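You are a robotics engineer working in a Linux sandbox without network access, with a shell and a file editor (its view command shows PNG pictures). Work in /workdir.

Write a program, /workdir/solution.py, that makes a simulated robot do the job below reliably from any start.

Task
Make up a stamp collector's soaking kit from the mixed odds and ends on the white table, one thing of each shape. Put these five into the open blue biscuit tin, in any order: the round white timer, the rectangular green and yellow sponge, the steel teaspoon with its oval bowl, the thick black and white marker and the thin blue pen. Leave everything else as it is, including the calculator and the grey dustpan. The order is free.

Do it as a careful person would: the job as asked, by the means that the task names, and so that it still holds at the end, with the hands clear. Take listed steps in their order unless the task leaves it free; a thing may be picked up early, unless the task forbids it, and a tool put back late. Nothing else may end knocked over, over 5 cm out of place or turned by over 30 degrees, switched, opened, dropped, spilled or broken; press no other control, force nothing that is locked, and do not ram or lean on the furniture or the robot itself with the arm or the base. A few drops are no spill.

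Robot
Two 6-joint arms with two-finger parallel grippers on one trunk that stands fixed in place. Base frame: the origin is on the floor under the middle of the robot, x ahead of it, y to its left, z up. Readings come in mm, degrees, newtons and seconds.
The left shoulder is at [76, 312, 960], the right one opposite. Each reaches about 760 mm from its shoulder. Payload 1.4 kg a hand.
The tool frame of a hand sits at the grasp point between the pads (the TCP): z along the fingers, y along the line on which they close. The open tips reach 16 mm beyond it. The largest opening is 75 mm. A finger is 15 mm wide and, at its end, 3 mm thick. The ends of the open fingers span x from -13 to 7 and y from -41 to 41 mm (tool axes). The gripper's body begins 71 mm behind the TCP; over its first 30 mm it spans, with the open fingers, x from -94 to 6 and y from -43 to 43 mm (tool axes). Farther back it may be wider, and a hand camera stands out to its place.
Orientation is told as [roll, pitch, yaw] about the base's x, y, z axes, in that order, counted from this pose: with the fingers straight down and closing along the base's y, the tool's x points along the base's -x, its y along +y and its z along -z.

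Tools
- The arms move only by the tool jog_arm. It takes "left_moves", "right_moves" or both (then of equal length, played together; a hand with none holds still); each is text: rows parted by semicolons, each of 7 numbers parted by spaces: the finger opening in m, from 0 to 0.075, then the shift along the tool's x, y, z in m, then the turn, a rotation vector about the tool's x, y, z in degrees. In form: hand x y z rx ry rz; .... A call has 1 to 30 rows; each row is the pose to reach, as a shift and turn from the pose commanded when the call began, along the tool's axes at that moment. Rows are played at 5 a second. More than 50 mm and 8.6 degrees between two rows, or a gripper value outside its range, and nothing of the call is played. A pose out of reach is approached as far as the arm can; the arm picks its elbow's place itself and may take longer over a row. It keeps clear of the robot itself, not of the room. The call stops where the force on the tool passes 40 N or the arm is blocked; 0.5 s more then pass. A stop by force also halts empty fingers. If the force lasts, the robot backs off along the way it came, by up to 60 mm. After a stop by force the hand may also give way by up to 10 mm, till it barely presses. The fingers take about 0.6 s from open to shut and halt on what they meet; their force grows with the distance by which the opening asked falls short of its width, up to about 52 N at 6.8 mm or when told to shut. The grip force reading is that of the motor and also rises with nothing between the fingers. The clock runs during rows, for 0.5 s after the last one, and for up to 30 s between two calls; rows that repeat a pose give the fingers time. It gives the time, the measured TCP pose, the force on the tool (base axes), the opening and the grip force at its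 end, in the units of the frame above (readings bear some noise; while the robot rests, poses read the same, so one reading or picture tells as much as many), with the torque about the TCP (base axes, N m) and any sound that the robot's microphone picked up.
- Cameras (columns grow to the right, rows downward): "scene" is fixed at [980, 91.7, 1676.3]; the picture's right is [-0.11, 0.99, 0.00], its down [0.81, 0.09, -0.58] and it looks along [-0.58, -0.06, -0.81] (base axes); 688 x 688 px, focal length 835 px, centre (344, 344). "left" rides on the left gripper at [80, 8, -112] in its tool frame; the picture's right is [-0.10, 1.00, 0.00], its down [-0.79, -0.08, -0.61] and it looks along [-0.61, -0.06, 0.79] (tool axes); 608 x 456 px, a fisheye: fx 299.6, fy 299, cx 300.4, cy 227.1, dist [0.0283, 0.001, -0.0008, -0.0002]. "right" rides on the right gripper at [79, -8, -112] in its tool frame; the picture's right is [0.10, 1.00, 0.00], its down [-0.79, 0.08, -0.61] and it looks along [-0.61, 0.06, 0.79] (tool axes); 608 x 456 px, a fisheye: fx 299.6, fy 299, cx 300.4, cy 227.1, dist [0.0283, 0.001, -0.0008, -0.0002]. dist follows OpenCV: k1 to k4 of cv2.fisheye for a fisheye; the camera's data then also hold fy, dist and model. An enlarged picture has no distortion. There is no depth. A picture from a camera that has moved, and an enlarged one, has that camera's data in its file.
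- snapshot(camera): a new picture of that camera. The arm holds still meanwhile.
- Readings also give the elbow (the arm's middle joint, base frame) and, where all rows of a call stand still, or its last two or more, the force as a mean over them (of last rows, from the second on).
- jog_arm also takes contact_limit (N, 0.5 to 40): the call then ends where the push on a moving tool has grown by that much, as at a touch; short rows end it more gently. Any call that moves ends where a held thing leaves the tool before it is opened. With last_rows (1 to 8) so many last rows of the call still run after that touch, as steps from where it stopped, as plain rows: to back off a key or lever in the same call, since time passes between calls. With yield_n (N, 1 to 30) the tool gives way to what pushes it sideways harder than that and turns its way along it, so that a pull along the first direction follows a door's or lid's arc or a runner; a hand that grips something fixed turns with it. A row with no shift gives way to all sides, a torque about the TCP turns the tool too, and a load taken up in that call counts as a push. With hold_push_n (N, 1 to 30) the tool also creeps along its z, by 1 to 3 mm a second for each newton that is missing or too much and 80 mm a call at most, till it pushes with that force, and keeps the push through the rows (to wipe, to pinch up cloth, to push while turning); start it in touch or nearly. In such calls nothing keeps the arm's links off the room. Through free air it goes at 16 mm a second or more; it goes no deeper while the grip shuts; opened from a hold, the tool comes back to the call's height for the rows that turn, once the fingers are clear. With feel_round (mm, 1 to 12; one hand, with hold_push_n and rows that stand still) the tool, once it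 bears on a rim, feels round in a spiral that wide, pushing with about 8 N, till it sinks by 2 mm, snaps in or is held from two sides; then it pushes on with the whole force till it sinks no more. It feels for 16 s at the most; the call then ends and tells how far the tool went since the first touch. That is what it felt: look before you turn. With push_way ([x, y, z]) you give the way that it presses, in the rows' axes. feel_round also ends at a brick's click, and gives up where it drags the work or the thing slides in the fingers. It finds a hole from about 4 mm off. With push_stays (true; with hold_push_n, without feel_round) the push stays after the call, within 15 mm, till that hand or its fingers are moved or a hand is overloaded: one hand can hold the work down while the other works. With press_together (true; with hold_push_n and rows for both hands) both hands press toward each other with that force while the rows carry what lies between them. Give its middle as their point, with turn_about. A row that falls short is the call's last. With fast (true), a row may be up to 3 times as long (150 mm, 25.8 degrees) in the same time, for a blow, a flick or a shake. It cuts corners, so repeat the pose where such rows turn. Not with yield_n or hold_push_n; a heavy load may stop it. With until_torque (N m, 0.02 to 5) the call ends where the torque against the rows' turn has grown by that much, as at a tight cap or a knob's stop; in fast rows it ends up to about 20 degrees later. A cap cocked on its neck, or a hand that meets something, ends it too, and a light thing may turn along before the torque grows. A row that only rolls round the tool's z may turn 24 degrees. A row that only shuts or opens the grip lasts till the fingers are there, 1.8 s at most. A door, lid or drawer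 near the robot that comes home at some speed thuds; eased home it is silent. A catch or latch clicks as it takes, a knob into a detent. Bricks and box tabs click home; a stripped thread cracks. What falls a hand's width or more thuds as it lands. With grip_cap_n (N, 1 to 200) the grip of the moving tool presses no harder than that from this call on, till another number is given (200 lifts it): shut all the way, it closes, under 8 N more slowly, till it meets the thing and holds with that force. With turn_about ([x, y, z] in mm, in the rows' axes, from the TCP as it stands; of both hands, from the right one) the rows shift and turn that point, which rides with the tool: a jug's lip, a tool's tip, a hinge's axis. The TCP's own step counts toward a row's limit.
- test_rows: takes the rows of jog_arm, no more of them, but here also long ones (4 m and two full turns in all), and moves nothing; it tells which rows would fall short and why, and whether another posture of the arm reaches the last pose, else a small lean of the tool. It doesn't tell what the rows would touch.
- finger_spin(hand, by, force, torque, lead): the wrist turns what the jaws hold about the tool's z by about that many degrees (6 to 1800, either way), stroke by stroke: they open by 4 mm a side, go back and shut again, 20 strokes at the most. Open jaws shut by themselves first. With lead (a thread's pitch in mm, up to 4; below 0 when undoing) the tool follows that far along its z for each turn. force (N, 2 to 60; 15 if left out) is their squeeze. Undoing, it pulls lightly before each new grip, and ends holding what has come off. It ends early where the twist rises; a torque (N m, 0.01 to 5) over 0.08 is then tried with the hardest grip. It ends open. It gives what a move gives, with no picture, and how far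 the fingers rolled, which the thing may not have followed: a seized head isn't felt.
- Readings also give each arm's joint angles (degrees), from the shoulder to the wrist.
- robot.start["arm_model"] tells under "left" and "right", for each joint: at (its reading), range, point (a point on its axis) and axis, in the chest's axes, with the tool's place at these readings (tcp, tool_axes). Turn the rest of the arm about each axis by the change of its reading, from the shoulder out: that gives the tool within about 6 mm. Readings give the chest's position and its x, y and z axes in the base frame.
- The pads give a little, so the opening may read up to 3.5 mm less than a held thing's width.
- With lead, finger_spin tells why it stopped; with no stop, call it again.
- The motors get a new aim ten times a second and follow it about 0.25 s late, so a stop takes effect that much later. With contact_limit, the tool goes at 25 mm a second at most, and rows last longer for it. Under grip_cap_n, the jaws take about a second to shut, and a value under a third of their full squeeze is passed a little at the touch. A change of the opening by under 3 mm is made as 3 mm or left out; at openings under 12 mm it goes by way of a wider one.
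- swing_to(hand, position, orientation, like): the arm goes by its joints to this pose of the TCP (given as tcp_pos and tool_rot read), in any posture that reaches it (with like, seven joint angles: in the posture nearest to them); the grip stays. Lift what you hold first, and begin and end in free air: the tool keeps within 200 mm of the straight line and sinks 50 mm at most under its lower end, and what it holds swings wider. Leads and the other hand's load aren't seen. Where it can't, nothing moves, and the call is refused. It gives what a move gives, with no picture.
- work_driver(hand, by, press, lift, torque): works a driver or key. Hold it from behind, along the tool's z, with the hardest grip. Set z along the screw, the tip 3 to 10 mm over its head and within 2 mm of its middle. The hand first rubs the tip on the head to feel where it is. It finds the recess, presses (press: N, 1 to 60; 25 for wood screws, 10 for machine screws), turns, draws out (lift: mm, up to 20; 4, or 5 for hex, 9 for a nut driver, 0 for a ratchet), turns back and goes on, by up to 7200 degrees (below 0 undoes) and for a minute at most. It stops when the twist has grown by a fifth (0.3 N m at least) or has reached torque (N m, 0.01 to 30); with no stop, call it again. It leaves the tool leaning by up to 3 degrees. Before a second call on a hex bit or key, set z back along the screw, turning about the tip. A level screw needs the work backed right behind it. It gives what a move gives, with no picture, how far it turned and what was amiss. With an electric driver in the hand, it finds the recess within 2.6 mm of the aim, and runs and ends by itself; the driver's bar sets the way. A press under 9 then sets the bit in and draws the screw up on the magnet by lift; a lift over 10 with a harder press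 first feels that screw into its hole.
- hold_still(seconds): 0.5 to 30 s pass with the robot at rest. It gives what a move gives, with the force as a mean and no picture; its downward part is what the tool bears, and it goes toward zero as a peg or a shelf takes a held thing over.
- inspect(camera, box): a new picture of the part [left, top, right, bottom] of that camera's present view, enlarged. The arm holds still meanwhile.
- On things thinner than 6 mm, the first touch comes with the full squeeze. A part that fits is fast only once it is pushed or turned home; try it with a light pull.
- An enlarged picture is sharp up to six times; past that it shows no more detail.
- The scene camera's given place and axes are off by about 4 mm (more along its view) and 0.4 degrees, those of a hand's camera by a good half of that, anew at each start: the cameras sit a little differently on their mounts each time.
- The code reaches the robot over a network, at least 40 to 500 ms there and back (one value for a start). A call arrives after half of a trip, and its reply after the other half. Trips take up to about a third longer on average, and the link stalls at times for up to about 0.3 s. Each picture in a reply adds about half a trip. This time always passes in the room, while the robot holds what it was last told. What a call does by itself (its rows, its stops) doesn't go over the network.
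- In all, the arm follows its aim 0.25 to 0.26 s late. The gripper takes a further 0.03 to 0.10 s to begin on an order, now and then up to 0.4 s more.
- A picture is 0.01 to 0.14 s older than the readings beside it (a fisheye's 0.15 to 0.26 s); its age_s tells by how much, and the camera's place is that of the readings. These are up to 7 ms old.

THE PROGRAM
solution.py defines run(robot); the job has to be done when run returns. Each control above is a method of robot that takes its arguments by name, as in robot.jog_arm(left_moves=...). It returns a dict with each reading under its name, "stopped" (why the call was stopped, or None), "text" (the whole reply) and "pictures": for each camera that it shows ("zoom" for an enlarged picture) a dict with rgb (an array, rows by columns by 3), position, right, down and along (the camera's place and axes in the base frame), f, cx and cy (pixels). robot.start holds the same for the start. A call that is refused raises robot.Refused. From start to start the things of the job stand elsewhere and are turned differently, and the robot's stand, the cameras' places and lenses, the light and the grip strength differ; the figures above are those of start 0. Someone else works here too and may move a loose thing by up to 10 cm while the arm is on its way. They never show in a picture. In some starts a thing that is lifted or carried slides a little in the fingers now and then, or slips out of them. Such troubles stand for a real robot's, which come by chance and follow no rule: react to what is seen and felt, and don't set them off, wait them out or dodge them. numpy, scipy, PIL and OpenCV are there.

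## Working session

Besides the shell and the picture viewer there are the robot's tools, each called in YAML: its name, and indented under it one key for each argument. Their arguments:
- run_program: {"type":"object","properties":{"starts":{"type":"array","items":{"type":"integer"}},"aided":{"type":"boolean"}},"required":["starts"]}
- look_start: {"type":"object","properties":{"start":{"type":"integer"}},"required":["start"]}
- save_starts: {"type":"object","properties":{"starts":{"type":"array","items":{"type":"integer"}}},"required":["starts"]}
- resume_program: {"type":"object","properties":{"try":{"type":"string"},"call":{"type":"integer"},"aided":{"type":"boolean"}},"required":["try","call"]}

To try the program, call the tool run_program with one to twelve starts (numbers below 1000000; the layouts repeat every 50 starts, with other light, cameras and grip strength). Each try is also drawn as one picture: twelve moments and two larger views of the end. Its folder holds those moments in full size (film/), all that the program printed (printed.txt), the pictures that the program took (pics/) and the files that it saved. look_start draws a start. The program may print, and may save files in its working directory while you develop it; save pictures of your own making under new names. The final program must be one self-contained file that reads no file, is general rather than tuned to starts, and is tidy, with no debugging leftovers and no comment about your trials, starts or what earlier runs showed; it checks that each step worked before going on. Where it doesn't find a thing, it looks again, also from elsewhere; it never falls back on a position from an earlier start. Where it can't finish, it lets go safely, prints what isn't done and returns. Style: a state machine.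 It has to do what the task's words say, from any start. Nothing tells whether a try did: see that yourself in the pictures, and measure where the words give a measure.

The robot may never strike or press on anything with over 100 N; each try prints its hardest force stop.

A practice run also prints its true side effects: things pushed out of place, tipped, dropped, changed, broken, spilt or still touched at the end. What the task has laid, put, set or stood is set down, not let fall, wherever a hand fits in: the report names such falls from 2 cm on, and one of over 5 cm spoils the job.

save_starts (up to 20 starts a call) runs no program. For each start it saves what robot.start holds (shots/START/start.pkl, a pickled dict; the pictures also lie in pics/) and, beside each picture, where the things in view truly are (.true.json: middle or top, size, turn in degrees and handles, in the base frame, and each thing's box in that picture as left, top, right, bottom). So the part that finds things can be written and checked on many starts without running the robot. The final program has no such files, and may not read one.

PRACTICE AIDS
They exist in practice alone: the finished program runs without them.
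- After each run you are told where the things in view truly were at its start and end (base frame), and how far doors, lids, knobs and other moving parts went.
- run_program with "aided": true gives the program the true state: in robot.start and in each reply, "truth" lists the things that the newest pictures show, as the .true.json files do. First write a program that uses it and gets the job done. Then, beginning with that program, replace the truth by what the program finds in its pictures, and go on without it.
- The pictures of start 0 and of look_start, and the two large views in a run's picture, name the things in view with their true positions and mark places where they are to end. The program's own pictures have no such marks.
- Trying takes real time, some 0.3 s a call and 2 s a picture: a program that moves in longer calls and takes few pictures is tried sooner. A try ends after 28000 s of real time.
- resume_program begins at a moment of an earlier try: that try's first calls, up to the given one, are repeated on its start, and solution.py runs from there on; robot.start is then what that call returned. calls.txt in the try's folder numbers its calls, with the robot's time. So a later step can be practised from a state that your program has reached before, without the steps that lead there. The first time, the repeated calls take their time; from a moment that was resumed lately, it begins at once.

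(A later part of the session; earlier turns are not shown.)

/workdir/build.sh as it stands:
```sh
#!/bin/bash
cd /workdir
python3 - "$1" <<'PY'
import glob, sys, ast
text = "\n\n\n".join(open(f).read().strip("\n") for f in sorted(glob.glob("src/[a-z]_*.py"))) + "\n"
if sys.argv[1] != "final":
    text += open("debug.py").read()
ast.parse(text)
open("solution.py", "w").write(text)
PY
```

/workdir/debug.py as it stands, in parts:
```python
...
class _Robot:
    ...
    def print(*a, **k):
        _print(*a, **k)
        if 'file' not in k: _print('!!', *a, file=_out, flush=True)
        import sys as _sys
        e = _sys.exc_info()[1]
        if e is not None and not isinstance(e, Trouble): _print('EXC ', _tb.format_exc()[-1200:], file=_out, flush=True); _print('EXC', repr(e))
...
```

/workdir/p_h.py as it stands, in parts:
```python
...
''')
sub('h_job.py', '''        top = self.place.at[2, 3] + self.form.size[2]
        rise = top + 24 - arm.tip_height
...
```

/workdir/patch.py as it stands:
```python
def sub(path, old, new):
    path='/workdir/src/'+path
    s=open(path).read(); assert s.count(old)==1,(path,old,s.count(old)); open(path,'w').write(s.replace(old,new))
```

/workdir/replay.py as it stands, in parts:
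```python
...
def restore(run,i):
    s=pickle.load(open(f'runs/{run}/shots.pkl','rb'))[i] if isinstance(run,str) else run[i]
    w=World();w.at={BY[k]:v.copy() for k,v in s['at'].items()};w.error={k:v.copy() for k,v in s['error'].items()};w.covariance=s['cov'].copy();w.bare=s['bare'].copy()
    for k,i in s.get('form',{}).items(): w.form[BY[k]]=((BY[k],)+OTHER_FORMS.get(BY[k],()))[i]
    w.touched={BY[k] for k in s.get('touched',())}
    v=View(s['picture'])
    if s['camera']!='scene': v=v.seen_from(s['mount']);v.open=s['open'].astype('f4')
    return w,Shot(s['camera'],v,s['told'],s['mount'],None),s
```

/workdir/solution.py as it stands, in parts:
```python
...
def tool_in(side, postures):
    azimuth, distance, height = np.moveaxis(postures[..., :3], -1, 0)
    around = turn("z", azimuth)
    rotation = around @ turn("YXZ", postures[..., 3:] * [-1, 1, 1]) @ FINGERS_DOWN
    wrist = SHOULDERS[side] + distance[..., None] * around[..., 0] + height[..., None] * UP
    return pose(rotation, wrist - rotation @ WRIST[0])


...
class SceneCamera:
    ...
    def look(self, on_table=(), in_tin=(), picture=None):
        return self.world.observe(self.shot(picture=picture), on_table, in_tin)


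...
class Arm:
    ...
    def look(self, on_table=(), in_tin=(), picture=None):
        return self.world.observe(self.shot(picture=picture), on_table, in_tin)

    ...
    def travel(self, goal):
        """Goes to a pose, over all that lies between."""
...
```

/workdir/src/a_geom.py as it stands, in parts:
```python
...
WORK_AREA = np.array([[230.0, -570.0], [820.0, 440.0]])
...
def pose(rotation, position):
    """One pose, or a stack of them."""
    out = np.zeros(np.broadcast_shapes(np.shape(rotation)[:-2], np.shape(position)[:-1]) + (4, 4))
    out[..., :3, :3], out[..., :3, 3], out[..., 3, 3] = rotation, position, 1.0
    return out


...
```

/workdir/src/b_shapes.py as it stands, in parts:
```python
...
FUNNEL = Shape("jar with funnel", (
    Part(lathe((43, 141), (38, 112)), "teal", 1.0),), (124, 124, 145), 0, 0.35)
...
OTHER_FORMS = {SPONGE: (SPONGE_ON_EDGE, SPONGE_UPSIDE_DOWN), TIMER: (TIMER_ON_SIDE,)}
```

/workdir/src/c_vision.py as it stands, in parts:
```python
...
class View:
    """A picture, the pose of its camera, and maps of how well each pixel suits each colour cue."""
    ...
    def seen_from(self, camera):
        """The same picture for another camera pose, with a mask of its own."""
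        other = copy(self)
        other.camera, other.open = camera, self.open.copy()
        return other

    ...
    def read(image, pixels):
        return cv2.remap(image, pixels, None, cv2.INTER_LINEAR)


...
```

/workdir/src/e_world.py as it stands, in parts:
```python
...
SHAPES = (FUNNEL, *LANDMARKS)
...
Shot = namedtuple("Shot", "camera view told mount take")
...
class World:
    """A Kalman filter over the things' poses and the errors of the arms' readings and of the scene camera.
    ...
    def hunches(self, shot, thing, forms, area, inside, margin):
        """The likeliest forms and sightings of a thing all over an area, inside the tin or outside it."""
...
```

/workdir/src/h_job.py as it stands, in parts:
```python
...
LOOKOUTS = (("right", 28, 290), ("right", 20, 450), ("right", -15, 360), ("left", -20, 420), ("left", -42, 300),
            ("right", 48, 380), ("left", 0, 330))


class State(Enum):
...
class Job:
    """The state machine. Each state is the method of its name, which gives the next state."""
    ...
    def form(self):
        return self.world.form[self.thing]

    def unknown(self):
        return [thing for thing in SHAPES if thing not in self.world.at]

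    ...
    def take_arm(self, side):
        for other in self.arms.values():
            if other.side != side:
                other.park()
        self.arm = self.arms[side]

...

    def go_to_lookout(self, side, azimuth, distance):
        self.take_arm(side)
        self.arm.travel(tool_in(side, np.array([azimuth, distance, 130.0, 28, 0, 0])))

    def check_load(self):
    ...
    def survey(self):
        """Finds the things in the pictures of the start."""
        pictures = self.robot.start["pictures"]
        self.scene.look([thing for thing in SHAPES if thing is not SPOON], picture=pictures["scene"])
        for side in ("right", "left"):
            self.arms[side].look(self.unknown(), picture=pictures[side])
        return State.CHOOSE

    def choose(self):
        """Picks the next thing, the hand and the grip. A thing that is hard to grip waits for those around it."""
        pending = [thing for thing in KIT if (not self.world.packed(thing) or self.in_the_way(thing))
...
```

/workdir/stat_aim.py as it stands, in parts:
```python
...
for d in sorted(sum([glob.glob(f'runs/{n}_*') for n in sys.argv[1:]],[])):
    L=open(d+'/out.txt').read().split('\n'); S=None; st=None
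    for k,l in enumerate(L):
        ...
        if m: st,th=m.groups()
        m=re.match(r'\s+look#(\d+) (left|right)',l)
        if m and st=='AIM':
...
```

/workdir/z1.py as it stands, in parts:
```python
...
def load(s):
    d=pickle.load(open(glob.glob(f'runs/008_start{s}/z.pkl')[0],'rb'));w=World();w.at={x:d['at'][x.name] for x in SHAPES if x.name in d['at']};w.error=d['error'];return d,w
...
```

```bash
cd /workdir && cat replay.py; cat > t_fun2.py <<'EOF'
from lib import *
import re
BY={s.name:s for s in SHAPES}
for d in sys.argv[1:]:
    S=pickle.load(open(d+'/shots.pkl','rb')); txt=open(d+'/out.txt').read()
    first=int(re.findall(r'look#(\d+)',txt[:txt.index('APPROACH pen')])[-1])
    known=S[-1]['at'].get(FUNNEL.name); out=[]; t0=time.time()
    for i,s in enumerate(S):
        if i<3 or s['camera']=='scene': continue
        w=World(); w.at={BY[k]:v for k,v in s['at'].items() if k!=FUNNEL.name}; w.error=s['error']; w.covariance=s['cov']
        for k,j in s['form'].items(): w.form[BY[k]]=((BY[k],)+OTHER_FORMS.get(BY[k],()))[j]
        v=View(s['picture']).seen_from(s['mount']); v.open=s['open'].astype('f')
        h=w.hunches(Shot(s['camera'],v,s['told'],s['mount'],None),FUNNEL,(FUNNEL,),WORK_AREA,False,0.0)
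        if h:
            p=h[0][1].pose[:2,3]; bad=known is not None and np.linalg.norm(p-known[:2,3])>35
            out.append((i,p.round(),h[0][1].match,bad))
    print(d,'known',None if known is None else known[:2,3].round(),'pen after look',first,'first',out[0] if out else None,'n',len(out),'BAD',[o for o in out if o[3] or np.linalg.norm(o[1]-out[0][1])>45],'%.2fs/look'%((time.time()-t0)/len(S)),flush=True)
EOF
(timeout 570 python3 t_fun2.py runs/033_* runs/034_start1* > /tmp/f1.txt 2>&1 & timeout 570 python3 t_fun2.py runs/042_* runs/034_start[23]* > /tmp/f2.txt 2>&1; wait); cat /tmp/f1.txt /tmp/f2.txt | sed 's/np.float64//g; s/array//g; s/np.False_/F/g' | cut -c1-260
```

```text
from lib import *
BY={s.name:s for s in SHAPES}
def restore(run,i):
    s=pickle.load(open(f'runs/{run}/shots.pkl','rb'))[i] if isinstance(run,str) else run[i]
    w=World();w.at={BY[k]:v.copy() for k,v in s['at'].items()};w.error={k:v.copy() for k,v in s['error'].items()};w.covariance=s['cov'].copy();w.bare=s['bare'].copy()
    for k,i in s.get('form',{}).items(): w.form[BY[k]]=((BY[k],)+OTHER_FORMS.get(BY[k],()))[i]
    w.touched={BY[k] for k in s.get('touched',())}
    v=View(s['picture'])
    if s['camera']!='scene': v=v.seen_from(s['mount']);v.open=s['open'].astype('f4')
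    return w,Shot(s['camera'],v,s['told'],s['mount'],None),s
runs/033_start125 known [ 677. -327.] pen after look 7 first (6, ([ 682., -332.]), (0.4379486659834314), F) n 14 BAD [(28, ([ 705., -358.]), (0.39560314323910695), np.True_), (36, ([ 741., -374.]), (0.38950437331757926), np.True_), (37, ([ 718., -369.]), (0.36
runs/033_start126 known [ 674. -375.] pen after look 7 first (11, ([ 680., -368.]), (0.35160478014996965), F) n 3 BAD [] 0.15s/look
runs/033_start127 known None pen after look 7 first (8, ([ 796., -309.]), (0.39838199589517015), False) n 4 BAD [(9, ([ 752., -321.]), (0.4620221713723395), False), (10, ([ 736., -325.]), (0.5083120762588839), False), (32, ([ 733., -328.]), (0.3598723302379963
runs/033_start128 known [ 676. -325.] pen after look 7 first (6, ([ 683., -336.]), (0.35059224529550737), F) n 4 BAD [(43, ([ 715., -358.]), (0.4400635105474564), np.True_)] 0.14s/look
runs/033_start150 known None pen after look 7 first (6, ([ 736., -290.]), (0.37030233602127766), False) n 5 BAD [(33, ([ 784., -309.]), (0.4419593440082406), False)] 0.14s/look
runs/033_start151 known [ 776. -327.] pen after look 7 first (16, ([ 779., -331.]), (0.41564888566893593), F) n 2 BAD [] 0.14s/look
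runs/033_start152 known [ 673. -323.] pen after look 8 first (8, ([ 683., -331.]), (0.38391273187682207), F) n 6 BAD [(30, ([ 710., -359.]), (0.37094129782643603), np.True_), (31, ([ 705., -357.]), (0.3532165319754924), np.True_)] 0.16s/look
runs/033_start153 known [ 679. -324.] pen after look 11 first (16, ([ 679., -329.]), (0.402290800177932), F) n 4 BAD [(26, ([ 690., -357.]), (0.37637275263462044), np.True_), (36, ([ 726., -374.]), (0.36614379033010147), np.True_)] 0.16s/look
runs/033_start154 known [ 673. -379.] pen after look 7 first (6, ([ 683., -391.]), (0.40318717813423677), F) n 8 BAD [] 0.14s/look
runs/033_start156 known None pen after look 7 first (8, ([ 676., -376.]), (0.4389289871043315), False) n 9 BAD [] 0.16s/look
runs/033_start157 known [ 779. -325.] pen after look 9 first (30, ([ 768., -333.]), (0.3846366800421299), F) n 3 BAD [] 0.15s/look
runs/033_start167 known [ 672. -326.] pen after look 7 first (3, ([ 702., -307.]), (0.4026667023830684), F) n 10 BAD [(26, ([ 696., -366.]), (0.3833736015626928), np.True_), (30, ([ 730., -377.]), (0.35596482485897396), np.True_), (37, ([ 696., -354.]), (0.365
runs/034_start159 known [ 722. -328.] pen after look 10 first (36, ([ 734., -330.]), (0.363146927956247), F) n 1 BAD [] 0.15s/look
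runs/034_start161 known [ 733. -377.] pen after look 7 first (5, ([ 782., -430.]), (0.37005376880325125), np.True_) n 1 BAD [(5, ([ 782., -430.]), (0.37005376880325125), np.True_)] 0.14s/look
runs/034_start163 known [ 724. -380.] pen after look 7 first (5, ([ 741., -382.]), (0.3821604658487987), F) n 3 BAD [] 0.15s/look
runs/034_start164 known [ 775. -329.] pen after look 14 first (25, ([ 778., -321.]), (0.3738823680442278), F) n 1 BAD [] 0.15s/look
runs/034_start169 known [ 719. -375.] pen after look 7 first (8, ([ 721., -371.]), (0.45953362680449156), F) n 6 BAD [(16, ([ 739., -417.]), (0.4039553815082783), np.True_), (17, ([ 752., -433.]), (0.3578474975298385), np.True_), (38, ([ 772., -425.]), (0.3687
runs/042_start173 known [ 778. -380.] pen after look 12 first None n 0 BAD [] 0.14s/look
runs/042_start205 known [ 774. -325.] pen after look 14 first (33, ([ 777., -323.]), (0.5029916020535276), F) n 3 BAD [] 0.14s/look
runs/042_start207 known [ 768. -327.] pen after look 10 first (4, ([ 829., -328.]), (0.3897293392089722), np.True_) n 4 BAD [(4, ([ 829., -328.]), (0.3897293392089722), np.True_), (5, ([ 821., -332.]), (0.3909513819443267), np.True_), (25, ([ 780., -328.]), (0
runs/042_start214 known [ 776. -325.] pen after look 7 first (10, ([ 781., -321.]), (0.5487651164857776), F) n 6 BAD [] 0.14s/look
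runs/042_start219 known [ 727. -374.] pen after look 7 first (5, ([ 722., -371.]), (0.35550001800660574), F) n 4 BAD [(29, ([ 762., -366.]), (0.3597479564496961), np.True_), (32, ([ 806., -419.]), (0.36732667006980835), np.True_)] 0.14s/look
runs/042_start259 known [ 724. -328.] pen after look 8 first (9, ([ 750., -341.]), (0.3876168170057014), F) n 6 BAD [(20, ([ 788., -374.]), (0.49761023843682917), np.True_)] 0.16s/look
runs/042_start263 known [ 725. -372.] pen after look 7 first (3, ([ 746., -375.]), (0.5876112530304659), F) n 9 BAD [] 0.16s/look
runs/042_start305 known [ 772. -326.] pen after look 8 first (13, ([ 797., -343.]), (0.3501338626009166), F) n 1 BAD [] 0.14s/look
runs/042_start320 known [ 775. -326.] pen after look 10 first (40, ([ 742., -265.]), (0.37603400691828176), np.True_) n 1 BAD [(40, ([ 742., -265.]), (0.37603400691828176), np.True_)] 0.14s/look
runs/042_start355 known [ 774. -324.] pen after look 8 first None n 0 BAD [] 0.15s/look
runs/042_start370 known None pen after look 8 first None n 0 BAD [] 0.14s/look
runs/042_start420 known None pen after look 9 first (8, ([ 789., -340.]), (0.3552952438481618), False) n 5 BAD [(22, ([ 829., -372.]), (0.3548758653836101), False)] 0.15s/look
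runs/034_start205 known [ 773. -321.] pen after look 11 first (27, ([ 790., -317.]), (0.3875476755113274), F) n 1 BAD [] 0.15s/look
runs/034_start209 known [ 726. -327.] pen after look 7 first (8, ([ 751., -337.]), (0.3673270600582011), F) n 5 BAD [(32, ([ 761., -366.]), (0.3973121238351437), np.True_), (34, ([ 757., -360.]), (0.4006308812100874), np.True_)] 0.15s/look
runs/034_start213 known [ 727. -375.] pen after look 10 first (6, ([ 741., -379.]), (0.35091318720820236), F) n 2 BAD [] 0.17s/look
runs/034_start220 known None pen after look 8 first (11, ([ 777., -330.]), (0.39281762726244207), False) n 2 BAD [] 0.15s/look
runs/034_start255 known [ 774. -325.] pen after look 8 first (12, ([ 803., -334.]), (0.3697534944412571), F) n 1 BAD [] 0.16s/look
runs/034_start270 known None pen after look 11 first (23, ([ 792., -330.]), (0.3726147631458431), False) n 2 BAD [] 0.17s/look
runs/034_start320 known [ 772. -325.] pen after look 10 first (13, ([ 777., -323.]), (0.36786510332993877), F) n 3 BAD [(31, ([ 742., -271.]), (0.3682060382281431), np.True_)] 0.15s/look
```

```bash
cd /workdir && python3 - <<'PY'
from patch import sub
sub('h_job.py','''                ("right", 48, 380), ("left", 0, 330))
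'''[4:],'''            ("right", 48, 380), ("left", 0, 330))
HIGH_LOOKOUT = ("right", -5, 430, 230, 20)  # with the wrist's height and the hand's tilt
''')
sub('h_job.py','''    def go_to_lookout(self, side, azimuth, distance):
        self.take_arm(side)
        self.arm.travel(tool_in(side, np.array([azimuth, distance, 130.0, 28, 0, 0])))
''','''    def go_to_lookout(self, side, azimuth, distance, height=130, tilt=28):
        self.take_arm(side)
        self.arm.travel(tool_in(side, np.array([azimuth, distance, height, tilt, 0.0, 0.0])))
''')
sub('h_job.py','''            self.arms[side].look(self.unknown(), picture=pictures[side])
''','''            self.arms[side].look(self.unknown(), picture=pictures[side])
        if FUNNEL not in self.world.at:  # it is tall enough to be in the hand's way
            self.go_to_lookout(*HIGH_LOOKOUT)
            self.arm.look(self.unknown())
''')
PY
cat > x_fun.py <<'EOF'

_sv=Job.survey
def _survey(self):
    _sv(self); w=self.world
    a=w.at.pop(FUNNEL,None)
    self.go_to_lookout(*HIGH_LOOKOUT); self.arm.look(self.unknown())
    print('funnel before', None if a is None else a[:2,3].round(), 'high', w.at[FUNNEL][:2,3].round() if FUNNEL in w.at else None, 'true', [t.get('centre') for t in self.robot.last.get('truth',[]) if t['name']=='funnel'])
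    return State.DONE
Job.survey=_survey
EOF
./build.sh && cat x_fun.py >> solution.py; sed -n 1,12p src/h_job.py
```

```text
# ---------------------------------------------------------------- the job

FAILURES_PER_THING, FAILURES_IN_ALL, INSPECTIONS = 8, 30, 3
DETOUR = 7.0  # the cost of taking a thing out of its turn
# Where a hand looks from in a search: its side, then the wrist's bearing and distance from the shoulder.
LOOKOUTS = (("right", 28, 290), ("right", 20, 450), ("right", -15, 360), ("left", -20, 420), ("left", -42, 300),
            ("right", 48, 380), ("left", 0, 330))
HIGH_LOOKOUT = ("right", -5, 430, 230, 20)  # with the wrist's height and the hand's tilt
```

run_program:
  starts: [0,2,20,23,26,27,127,156,370,33,4,11]
  aided: true

```text
start 0: the program ran to its end; ended at 13 s after 5 calls; force stops 0; side effects: none; picture: runs/045_start0/film.png
truly, at the start (base frame, mm): kitchen timer middle [510.0, 280.0, 771.0], turned -90.0 degrees; biscuit tin top [603.0, -73.0, 754.0], turned -7.0 degrees; sponge middle [493.0, 175.0, 770.0]; marker pen middle [570.0, 220.0, 763.0], turned -90.0 degrees; teaspoon middle [418.0, -23.0, 757.0], turned -89.0 degrees; pen middle [396.0, -262.0, 755.0], turned -35.0 degrees; dial middle [510.0, 280.0, 802.0], turned to 0.0 degrees (shut 0.0, open 355.0); biscuit tin middle [603.0, -73.0, 792.0], turned -7.0 degrees
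truly, at the end (base frame, mm): kitchen timer middle [510.0, 280.0, 771.0], turned -90.0 degrees; biscuit tin top [603.0, -73.0, 754.0], turned -7.0 degrees; sponge middle [493.0, 175.0, 770.0]; marker pen middle [570.0, 220.0, 763.0], turned -90.0 degrees; teaspoon middle [418.0, -23.0, 757.0], turned -89.0 degrees; pen middle [396.0, -262.0, 755.0], turned -35.0 degrees; funnel middle [727.0, -270.0, 856.0], turned -90.0 degrees; glass jar middle [727.0, -274.0, 806.0], turned -95.0 degrees; biscuit tin middle [603.0, -73.0, 792.0], turned -7.0 degrees; dial middle [510.0, 280.0, 802.0], turned to 0.0 degrees (shut 0.0, open 355.0); glass stopper middle [752.0, -563.0, 772.0], turned -90.0 degrees; bowl middle [852.0, -285.0, 779.0], turned -90.0 degrees
truly, parts that move: dial turns from 0 (shut) to 355 (open) degrees: 0 at the start, 0 to 0 on the way, 0 at the end
funnel before [ 721. -282.] high [ 729. -275.] true [[727.0, -270.0, 856.0]]

start 2: the program ran to its end; ended at 9 s after 3 calls; force stops 0; side effects: none; picture: runs/045_start2/film.png
truly, at the start (base frame, mm): kitchen timer middle [551.0, 230.0, 771.0], turned -90.0 degrees; biscuit tin top [585.0, -114.0, 754.0], turned -17.0 degrees; sponge middle [534.0, 125.0, 770.0]; marker pen middle [611.0, 170.0, 763.0], turned -90.0 degrees; teaspoon middle [350.0, -142.0, 757.0], turned 88.0 degrees; pen middle [413.0, -297.0, 755.0], turned -148.0 degrees; biscuit tin middle [585.0, -114.0, 792.0], turned -17.0 degrees; dial middle [551.0, 230.0, 802.0], turned to 0.0 degrees (shut 0.0, open 355.0)
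truly, at the end (base frame, mm): kitchen timer middle [551.0, 230.0, 771.0], turned -90.0 degrees; biscuit tin top [585.0, -114.0, 754.0], turned -17.0 degrees; sponge middle [534.0, 125.0, 770.0]; marker pen middle [611.0, 170.0, 763.0], turned -90.0 degrees; teaspoon middle [350.0, -142.0, 757.0], turned 88.0 degrees; pen middle [413.0, -297.0, 755.0], turned -148.0 degrees; funnel middle [677.0, -320.0, 856.0], turned -90.0 degrees; glass jar middle [677.0, -324.0, 806.0], turned -95.0 degrees; biscuit tin middle [585.0, -114.0, 792.0], turned -17.0 degrees; bowl middle [802.0, -335.0, 779.0], turned -90.0 degrees; sticky notes middle [770.0, -150.0, 755.0], turned -90.0 degrees; glass stopper middle [702.0, -613.0, 772.0], turned -90.0 degrees; dial middle [551.0, 230.0, 802.0], turned to 0.0 degrees (shut 0.0, open 355.0)
truly, parts that move: dial turns from 0 (shut) to 355 (open) degrees: 0 at the start, 0 to 0 on the way, 0 at the end
funnel before [ 676. -328.] high [ 681. -328.] true [[677.0, -320.0, 856.0]]

start 20: the program ran to its end; ended at 9 s after 3 calls; force stops 0; side effects: none; picture: runs/045_start20/film.png
truly, at the start (base frame, mm): kitchen timer middle [618.0, 230.0, 771.0], turned -90.0 degrees; biscuit tin top [705.0, -91.0, 754.0], turned -96.0 degrees; sponge middle [601.0, 125.0, 770.0]; marker pen middle [678.0, 170.0, 763.0], turned -90.0 degrees; teaspoon middle [469.0, -99.0, 757.0], turned -59.0 degrees; pen middle [520.0, -268.0, 755.0], turned 13.0 degrees
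truly, at the end (base frame, mm): kitchen timer middle [618.0, 230.0, 771.0], turned -90.0 degrees; biscuit tin top [705.0, -91.0, 754.0], turned -96.0 degrees; sponge middle [601.0, 125.0, 770.0]; marker pen middle [678.0, 170.0, 763.0], turned -90.0 degrees; teaspoon middle [469.0, -99.0, 757.0], turned -59.0 degrees; pen middle [520.0, -268.0, 755.0], turned 13.0 degrees; funnel middle [777.0, -320.0, 856.0], turned -90.0 degrees; glass jar middle [777.0, -324.0, 806.0], turned -95.0 degrees; biscuit tin middle [705.0, -91.0, 792.0], turned -96.0 degrees
funnel before [ 784. -325.] high [ 785. -327.] true [[777.0, -320.0, 856.0]]

start 23: the program ran to its end; ended at 9 s after 3 calls; force stops 0; side effects: none; picture: runs/045_start23/film.png
truly, at the start (base frame, mm): kitchen timer middle [590.0, 154.0, 771.0], turned -90.0 degrees; biscuit tin top [644.0, -164.0, 754.0], turned 12.0 degrees; sponge middle [573.0, 49.0, 770.0]; marker pen middle [650.0, 94.0, 763.0], turned -90.0 degrees; teaspoon middle [452.0, -242.0, 757.0], turned 96.0 degrees; pen middle [454.0, -459.0, 755.0], turned -23.0 degrees; dial middle [590.0, 154.0, 802.0], turned to 0.0 degrees (shut 0.0, open 355.0); biscuit tin middle [644.0, -164.0, 792.0], turned 12.0 degrees
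truly, at the end (base frame, mm): kitchen timer middle [590.0, 154.0, 771.0], turned -90.0 degrees; biscuit tin top [644.0, -164.0, 754.0], turned 12.0 degrees; sponge middle [573.0, 49.0, 770.0]; marker pen middle [650.0, 94.0, 763.0], turned -90.0 degrees; teaspoon middle [452.0, -242.0, 757.0], turned 96.0 degrees; pen middle [454.0, -459.0, 755.0], turned -23.0 degrees; funnel middle [777.0, -370.0, 856.0], turned -90.0 degrees; biscuit tin middle [644.0, -164.0, 792.0], turned 12.0 degrees; glass jar middle [777.0, -374.0, 806.0], turned -95.0 degrees; dial middle [590.0, 154.0, 802.0], turned to 0.0 degrees (shut 0.0, open 355.0)
truly, parts that move: dial turns from 0 (shut) to 355 (open) degrees: 0 at the start, 0 to 0 on the way, 0 at the end
funnel before [ 772. -372.] high [ 778. -374.] true [[777.0, -370.0, 856.0]]

start 26: the program ran to its end; ended at 9 s after 3 calls; force stops 0; side effects: none; picture: runs/045_start26/film.png
truly, at the start (base frame, mm): kitchen timer middle [535.0, 180.0, 771.0], turned -90.0 degrees; biscuit tin top [564.0, -164.0, 754.0], turned -89.0 degrees; sponge middle [518.0, 75.0, 770.0]; marker pen middle [595.0, 120.0, 763.0], turned -90.0 degrees; teaspoon middle [354.0, -150.0, 757.0], turned 115.0 degrees; pen middle [384.0, -303.0, 755.0], turned 100.0 degrees; biscuit tin middle [564.0, -164.0, 792.0], turned -89.0 degrees; dial middle [535.0, 180.0, 802.0], turned to 0.0 degrees (shut 0.0, open 355.0)
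truly, at the end (base frame, mm): kitchen timer middle [535.0, 180.0, 771.0], turned -90.0 degrees; biscuit tin top [564.0, -164.0, 754.0], turned -89.0 degrees; sponge middle [518.0, 75.0, 770.0]; marker pen middle [595.0, 120.0, 763.0], turned -90.0 degrees; teaspoon middle [354.0, -150.0, 757.0], turned 115.0 degrees; pen middle [384.0, -303.0, 755.0], turned 100.0 degrees; funnel middle [677.0, -370.0, 856.0], turned -90.0 degrees; glass jar middle [677.0, -374.0, 806.0], turned -95.0 degrees; biscuit tin middle [564.0, -164.0, 792.0], turned -89.0 degrees; bowl middle [802.0, -385.0, 779.0], turned -90.0 degrees; sticky notes middle [770.0, -200.0, 755.0], turned -90.0 degrees; dial middle [535.0, 180.0, 802.0], turned to 0.0 degrees (shut 0.0, open 355.0)
truly, parts that move: dial turns from 0 (shut) to 355 (open) degrees: 0 at the start, 0 to 0 on the way, 0 at the end
funnel before [ 679. -365.] high [ 681. -369.] true [[677.0, -370.0, 856.0]]

start 27: the program ran to its end; ended at 20 s after 11 calls; force stops 0; side effects: none; picture: runs/045_start27/film.png
truly, at the start (base frame, mm): kitchen timer middle [520.0, 230.0, 771.0], turned -90.0 degrees; biscuit tin top [603.0, -79.0, 754.0], turned -172.0 degrees; sponge middle [503.0, 125.0, 770.0]; marker pen middle [580.0, 170.0, 763.0], turned -90.0 degrees; teaspoon middle [433.0, -88.0, 757.0], turned -77.0 degrees; pen middle [384.0, -309.0, 755.0], turned 52.0 degrees; dial middle [520.0, 230.0, 802.0], turned to 0.0 degrees (shut 0.0, open 355.0); biscuit tin middle [603.0, -79.0, 792.0], turned -172.0 degrees
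truly, at the end (base frame, mm): kitchen timer middle [520.0, 230.0, 771.0], turned -90.0 degrees; biscuit tin top [603.0, -79.0, 754.0], turned -172.0 degrees; sponge middle [503.0, 125.0, 770.0]; marker pen middle [580.0, 170.0, 763.0], turned -90.0 degrees; teaspoon middle [433.0, -88.0, 757.0], turned -77.0 degrees; pen middle [384.0, -309.0, 755.0], turned 52.0 degrees; funnel middle [727.0, -320.0, 856.0], turned -90.0 degrees; glass jar middle [727.0, -324.0, 806.0], turned -95.0 degrees; biscuit tin middle [603.0, -79.0, 792.0], turned -172.0 degrees; dial middle [520.0, 230.0, 802.0], turned to 0.0 degrees (shut 0.0, open 355.0); bowl middle [852.0, -335.0, 779.0], turned -90.0 degrees; glass stopper middle [752.0, -613.0, 772.0], turned -90.0 degrees
truly, parts that move: dial turns from 0 (shut) to 355 (open) degrees: 0 at the start, 0 to 0 on the way, 0 at the end
funnel before [ 728. -325.] high [ 728. -326.] true [[727.0, -320.0, 856.0]]

start 127: the program ran to its end; ended at 13 s after 5 calls; force stops 0; side effects: none; picture: runs/045_start127/film.png
truly, at the start (base frame, mm): kitchen timer middle [520.0, 230.0, 771.0], turned -90.0 degrees; biscuit tin top [603.0, -79.0, 754.0], turned -171.0 degrees; sponge middle [503.0, 125.0, 770.0]; marker pen middle [580.0, 170.0, 763.0], turned -90.0 degrees; teaspoon middle [433.0, -88.0, 757.0], turned -77.0 degrees; pen middle [384.0, -309.0, 755.0], turned 52.0 degrees; dial middle [520.0, 230.0, 802.0], turned to 0.0 degrees (shut 0.0, open 355.0); biscuit tin middle [603.0, -79.0, 792.0], turned -171.0 degrees
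truly, at the end (base frame, mm): kitchen timer middle [520.0, 230.0, 771.0], turned -90.0 degrees; biscuit tin top [603.0, -79.0, 754.0], turned -171.0 degrees; sponge middle [503.0, 125.0, 770.0]; marker pen middle [580.0, 170.0, 763.0], turned -90.0 degrees; teaspoon middle [433.0, -88.0, 757.0], turned -77.0 degrees; pen middle [384.0, -309.0, 755.0], turned 52.0 degrees; funnel middle [727.0, -320.0, 856.0], turned -90.0 degrees; glass jar middle [727.0, -324.0, 806.0], turned -95.0 degrees; biscuit tin middle [603.0, -79.0, 792.0], turned -171.0 degrees; dial middle [520.0, 230.0, 802.0], turned to 0.0 degrees (shut 0.0, open 355.0); bowl middle [852.0, -335.0, 779.0], turned -90.0 degrees; glass stopper middle [752.0, -613.0, 772.0], turned -90.0 degrees
truly, parts that move: dial turns from 0 (shut) to 355 (open) degrees: 0 at the start, 0 to 0 on the way, 0 at the end
funnel before [ 734. -325.] high [ 735. -325.] true [[727.0, -320.0, 856.0]]

start 156: the program ran to its end; ended at 11 s after 5 calls; force stops 0; side effects: none; picture: runs/045_start156/film.png
truly, at the start (base frame, mm): kitchen timer middle [537.0, 180.0, 771.0], turned -90.0 degrees; biscuit tin top [600.0, -119.0, 754.0], turned 93.0 degrees; sponge middle [520.0, 75.0, 770.0]; marker pen middle [597.0, 120.0, 763.0], turned -90.0 degrees; teaspoon middle [372.0, -230.0, 757.0], turned 128.0 degrees; pen middle [464.0, -321.0, 755.0], turned 94.0 degrees; biscuit tin middle [600.0, -119.0, 792.0], turned 93.0 degrees; dial middle [537.0, 180.0, 802.0], turned to 0.0 degrees (shut 0.0, open 355.0)
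truly, at the end (base frame, mm): kitchen timer middle [537.0, 180.0, 771.0], turned -90.0 degrees; biscuit tin top [600.0, -119.0, 754.0], turned 93.0 degrees; sponge middle [520.0, 75.0, 770.0]; marker pen middle [597.0, 120.0, 763.0], turned -90.0 degrees; teaspoon middle [372.0, -230.0, 757.0], turned 128.0 degrees; pen middle [464.0, -321.0, 755.0], turned 94.0 degrees; funnel middle [677.0, -370.0, 856.0], turned -90.0 degrees; glass jar middle [677.0, -374.0, 806.0], turned -95.0 degrees; biscuit tin middle [600.0, -119.0, 792.0], turned 93.0 degrees; bowl middle [802.0, -385.0, 779.0], turned -90.0 degrees; sticky notes middle [770.0, -200.0, 755.0], turned -90.0 degrees; dial middle [537.0, 180.0, 802.0], turned to 0.0 degrees (shut 0.0, open 355.0)
truly, parts that move: dial turns from 0 (shut) to 355 (open) degrees: 0 at the start, 0 to 0 on the way, 0 at the end
funnel before [ 677. -374.] high [ 678. -373.] true [[677.0, -370.0, 856.0]]

start 370: the program ran to its end; ended at 10 s after 5 calls; force stops 0; side effects: none; picture: runs/045_start370/film.png
truly, at the start (base frame, mm): kitchen timer middle [618.0, 230.0, 771.0], turned -90.0 degrees; biscuit tin top [705.0, -91.0, 754.0], turned -96.0 degrees; sponge middle [601.0, 125.0, 770.0]; marker pen middle [678.0, 170.0, 763.0], turned -90.0 degrees; teaspoon middle [469.0, -99.0, 757.0], turned -59.0 degrees; pen middle [520.0, -268.0, 755.0], turned 13.0 degrees
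truly, at the end (base frame, mm): kitchen timer middle [618.0, 230.0, 771.0], turned -90.0 degrees; biscuit tin top [705.0, -91.0, 754.0], turned -96.0 degrees; sponge middle [601.0, 125.0, 770.0]; marker pen middle [678.0, 170.0, 763.0], turned -90.0 degrees; teaspoon middle [469.0, -99.0, 757.0], turned -59.0 degrees; pen middle [520.0, -268.0, 755.0], turned 13.0 degrees; funnel middle [777.0, -320.0, 856.0], turned -90.0 degrees; glass jar middle [777.0, -324.0, 806.0], turned -95.0 degrees; biscuit tin middle [705.0, -91.0, 792.0], turned -96.0 degrees
funnel before [ 788. -328.] high [ 787. -328.] true [[777.0, -320.0, 856.0]]

start 33: the program ran to its end; ended at 11 s after 6 calls; force stops 0; side effects: none; picture: runs/045_start33/film.png
truly, at the start (base frame, mm): kitchen timer middle [576.0, 280.0, 771.0], turned -90.0 degrees; biscuit tin top [596.0, -74.0, 754.0], turned -99.0 degrees; sponge middle [559.0, 175.0, 770.0]; marker pen middle [636.0, 220.0, 763.0], turned -90.0 degrees; teaspoon middle [403.0, 31.0, 757.0], turned -106.0 degrees; pen middle [612.0, -282.0, 755.0], turned -75.0 degrees; biscuit tin middle [596.0, -74.0, 792.0], turned -99.0 degrees; dial middle [576.0, 280.0, 802.0], turned to 0.0 degrees (shut 0.0, open 355.0)
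truly, at the end (base frame, mm): kitchen timer middle [576.0, 280.0, 771.0], turned -90.0 degrees; biscuit tin top [596.0, -74.0, 754.0], turned -99.0 degrees; sponge middle [559.0, 175.0, 770.0]; marker pen middle [636.0, 220.0, 763.0], turned -90.0 degrees; teaspoon middle [403.0, 31.0, 757.0], turned -106.0 degrees; pen middle [612.0, -282.0, 755.0], turned -75.0 degrees; funnel middle [727.0, -270.0, 856.0], turned -90.0 degrees; glass jar middle [727.0, -274.0, 806.0], turned -95.0 degrees; biscuit tin middle [596.0, -74.0, 792.0], turned -99.0 degrees; glass stopper middle [752.0, -563.0, 772.0], turned -90.0 degrees; bowl middle [852.0, -285.0, 779.0], turned -90.0 degrees; dial middle [576.0, 280.0, 802.0], turned to 0.0 degrees (shut 0.0, open 355.0)
truly, parts that move: dial turns from 0 (shut) to 355 (open) degrees: 0 at the start, 0 to 0 on the way, 0 at the end
funnel before [ 727. -281.] high [ 730. -276.] true [[727.0, -270.0, 856.0]]

start 4: the program ran to its end; ended at 8 s after 2 calls; force stops 0; side effects: none; picture: runs/045_start4/film.png
truly, at the start (base frame, mm): kitchen timer middle [524.0, 180.0, 771.0], turned -90.0 degrees; biscuit tin top [571.0, -156.0, 754.0], turned 70.0 degrees; sponge middle [507.0, 75.0, 770.0]; marker pen middle [584.0, 120.0, 763.0], turned -90.0 degrees; teaspoon middle [395.0, -206.0, 757.0], turned 82.0 degrees; pen middle [391.0, -386.0, 755.0], turned -72.0 degrees; biscuit tin middle [571.0, -156.0, 792.0], turned 70.0 degrees; dial middle [524.0, 180.0, 802.0], turned to 0.0 degrees (shut 0.0, open 355.0)
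truly, at the end (base frame, mm): kitchen timer middle [524.0, 180.0, 771.0], turned -90.0 degrees; biscuit tin top [571.0, -156.0, 754.0], turned 70.0 degrees; sponge middle [507.0, 75.0, 770.0]; marker pen middle [584.0, 120.0, 763.0], turned -90.0 degrees; teaspoon middle [395.0, -206.0, 757.0], turned 82.0 degrees; pen middle [391.0, -386.0, 755.0], turned -72.0 degrees; funnel middle [677.0, -370.0, 856.0], turned -90.0 degrees; glass jar middle [677.0, -374.0, 806.0], turned -95.0 degrees; biscuit tin middle [571.0, -156.0, 792.0], turned 70.0 degrees; bowl middle [802.0, -385.0, 779.0], turned -90.0 degrees; sticky notes middle [770.0, -200.0, 755.0], turned -90.0 degrees; dial middle [524.0, 180.0, 802.0], turned to 0.0 degrees (shut 0.0, open 355.0)
truly, parts that move: dial turns from 0 (shut) to 355 (open) degrees: 0 at the start, 0 to 0 on the way, 0 at the end
funnel before [ 677. -372.] high [ 677. -374.] true [[677.0, -370.0, 856.0]]

start 11: the program ran to its end; ended at 9 s after 4 calls; force stops 0; side effects: none; picture: runs/045_start11/film.png
truly, at the start (base frame, mm): kitchen timer middle [500.0, 180.0, 771.0], turned -90.0 degrees; biscuit tin top [529.0, -249.0, 754.0], turned 110.0 degrees; sponge middle [483.0, 75.0, 770.0]; marker pen middle [560.0, 120.0, 763.0], turned -90.0 degrees; teaspoon middle [449.0, -42.0, 757.0], turned 178.0 degrees; pen middle [460.0, -451.0, 755.0], turned -176.0 degrees; dial middle [500.0, 180.0, 802.0], turned to 0.0 degrees (shut 0.0, open 355.0); biscuit tin middle [529.0, -249.0, 792.0], turned 110.0 degrees; dustpan middle [578.0, 120.0, 782.0], turned 180.0 degrees
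truly, at the end (base frame, mm): kitchen timer middle [500.0, 180.0, 771.0], turned -90.0 degrees; biscuit tin top [529.0, -249.0, 754.0], turned 110.0 degrees; sponge middle [483.0, 75.0, 770.0]; marker pen middle [560.0, 120.0, 763.0], turned -90.0 degrees; teaspoon middle [449.0, -42.0, 757.0], turned 178.0 degrees; pen middle [460.0, -451.0, 755.0], turned -176.0 degrees; biscuit tin middle [529.0, -249.0, 792.0], turned 110.0 degrees; funnel middle [727.0, -370.0, 856.0], turned -90.0 degrees; dial middle [500.0, 180.0, 802.0], turned to 0.0 degrees (shut 0.0, open 355.0); glass jar middle [727.0, -374.0, 806.0], turned -95.0 degrees; dustpan middle [578.0, 120.0, 782.0], turned 180.0 degrees; bowl middle [852.0, -385.0, 779.0], turned -90.0 degrees; sticky notes middle [820.0, -200.0, 755.0], turned -90.0 degrees
truly, parts that move: dial turns from 0 (shut) to 355 (open) degrees: 0 at the start, 0 to 0 on the way, 0 at the end
funnel before [ 726. -377.] high [ 729. -377.] true [[727.0, -370.0, 856.0]]
```

```bash
cd /workdir && ./build.sh
```

```text
(no output)
```

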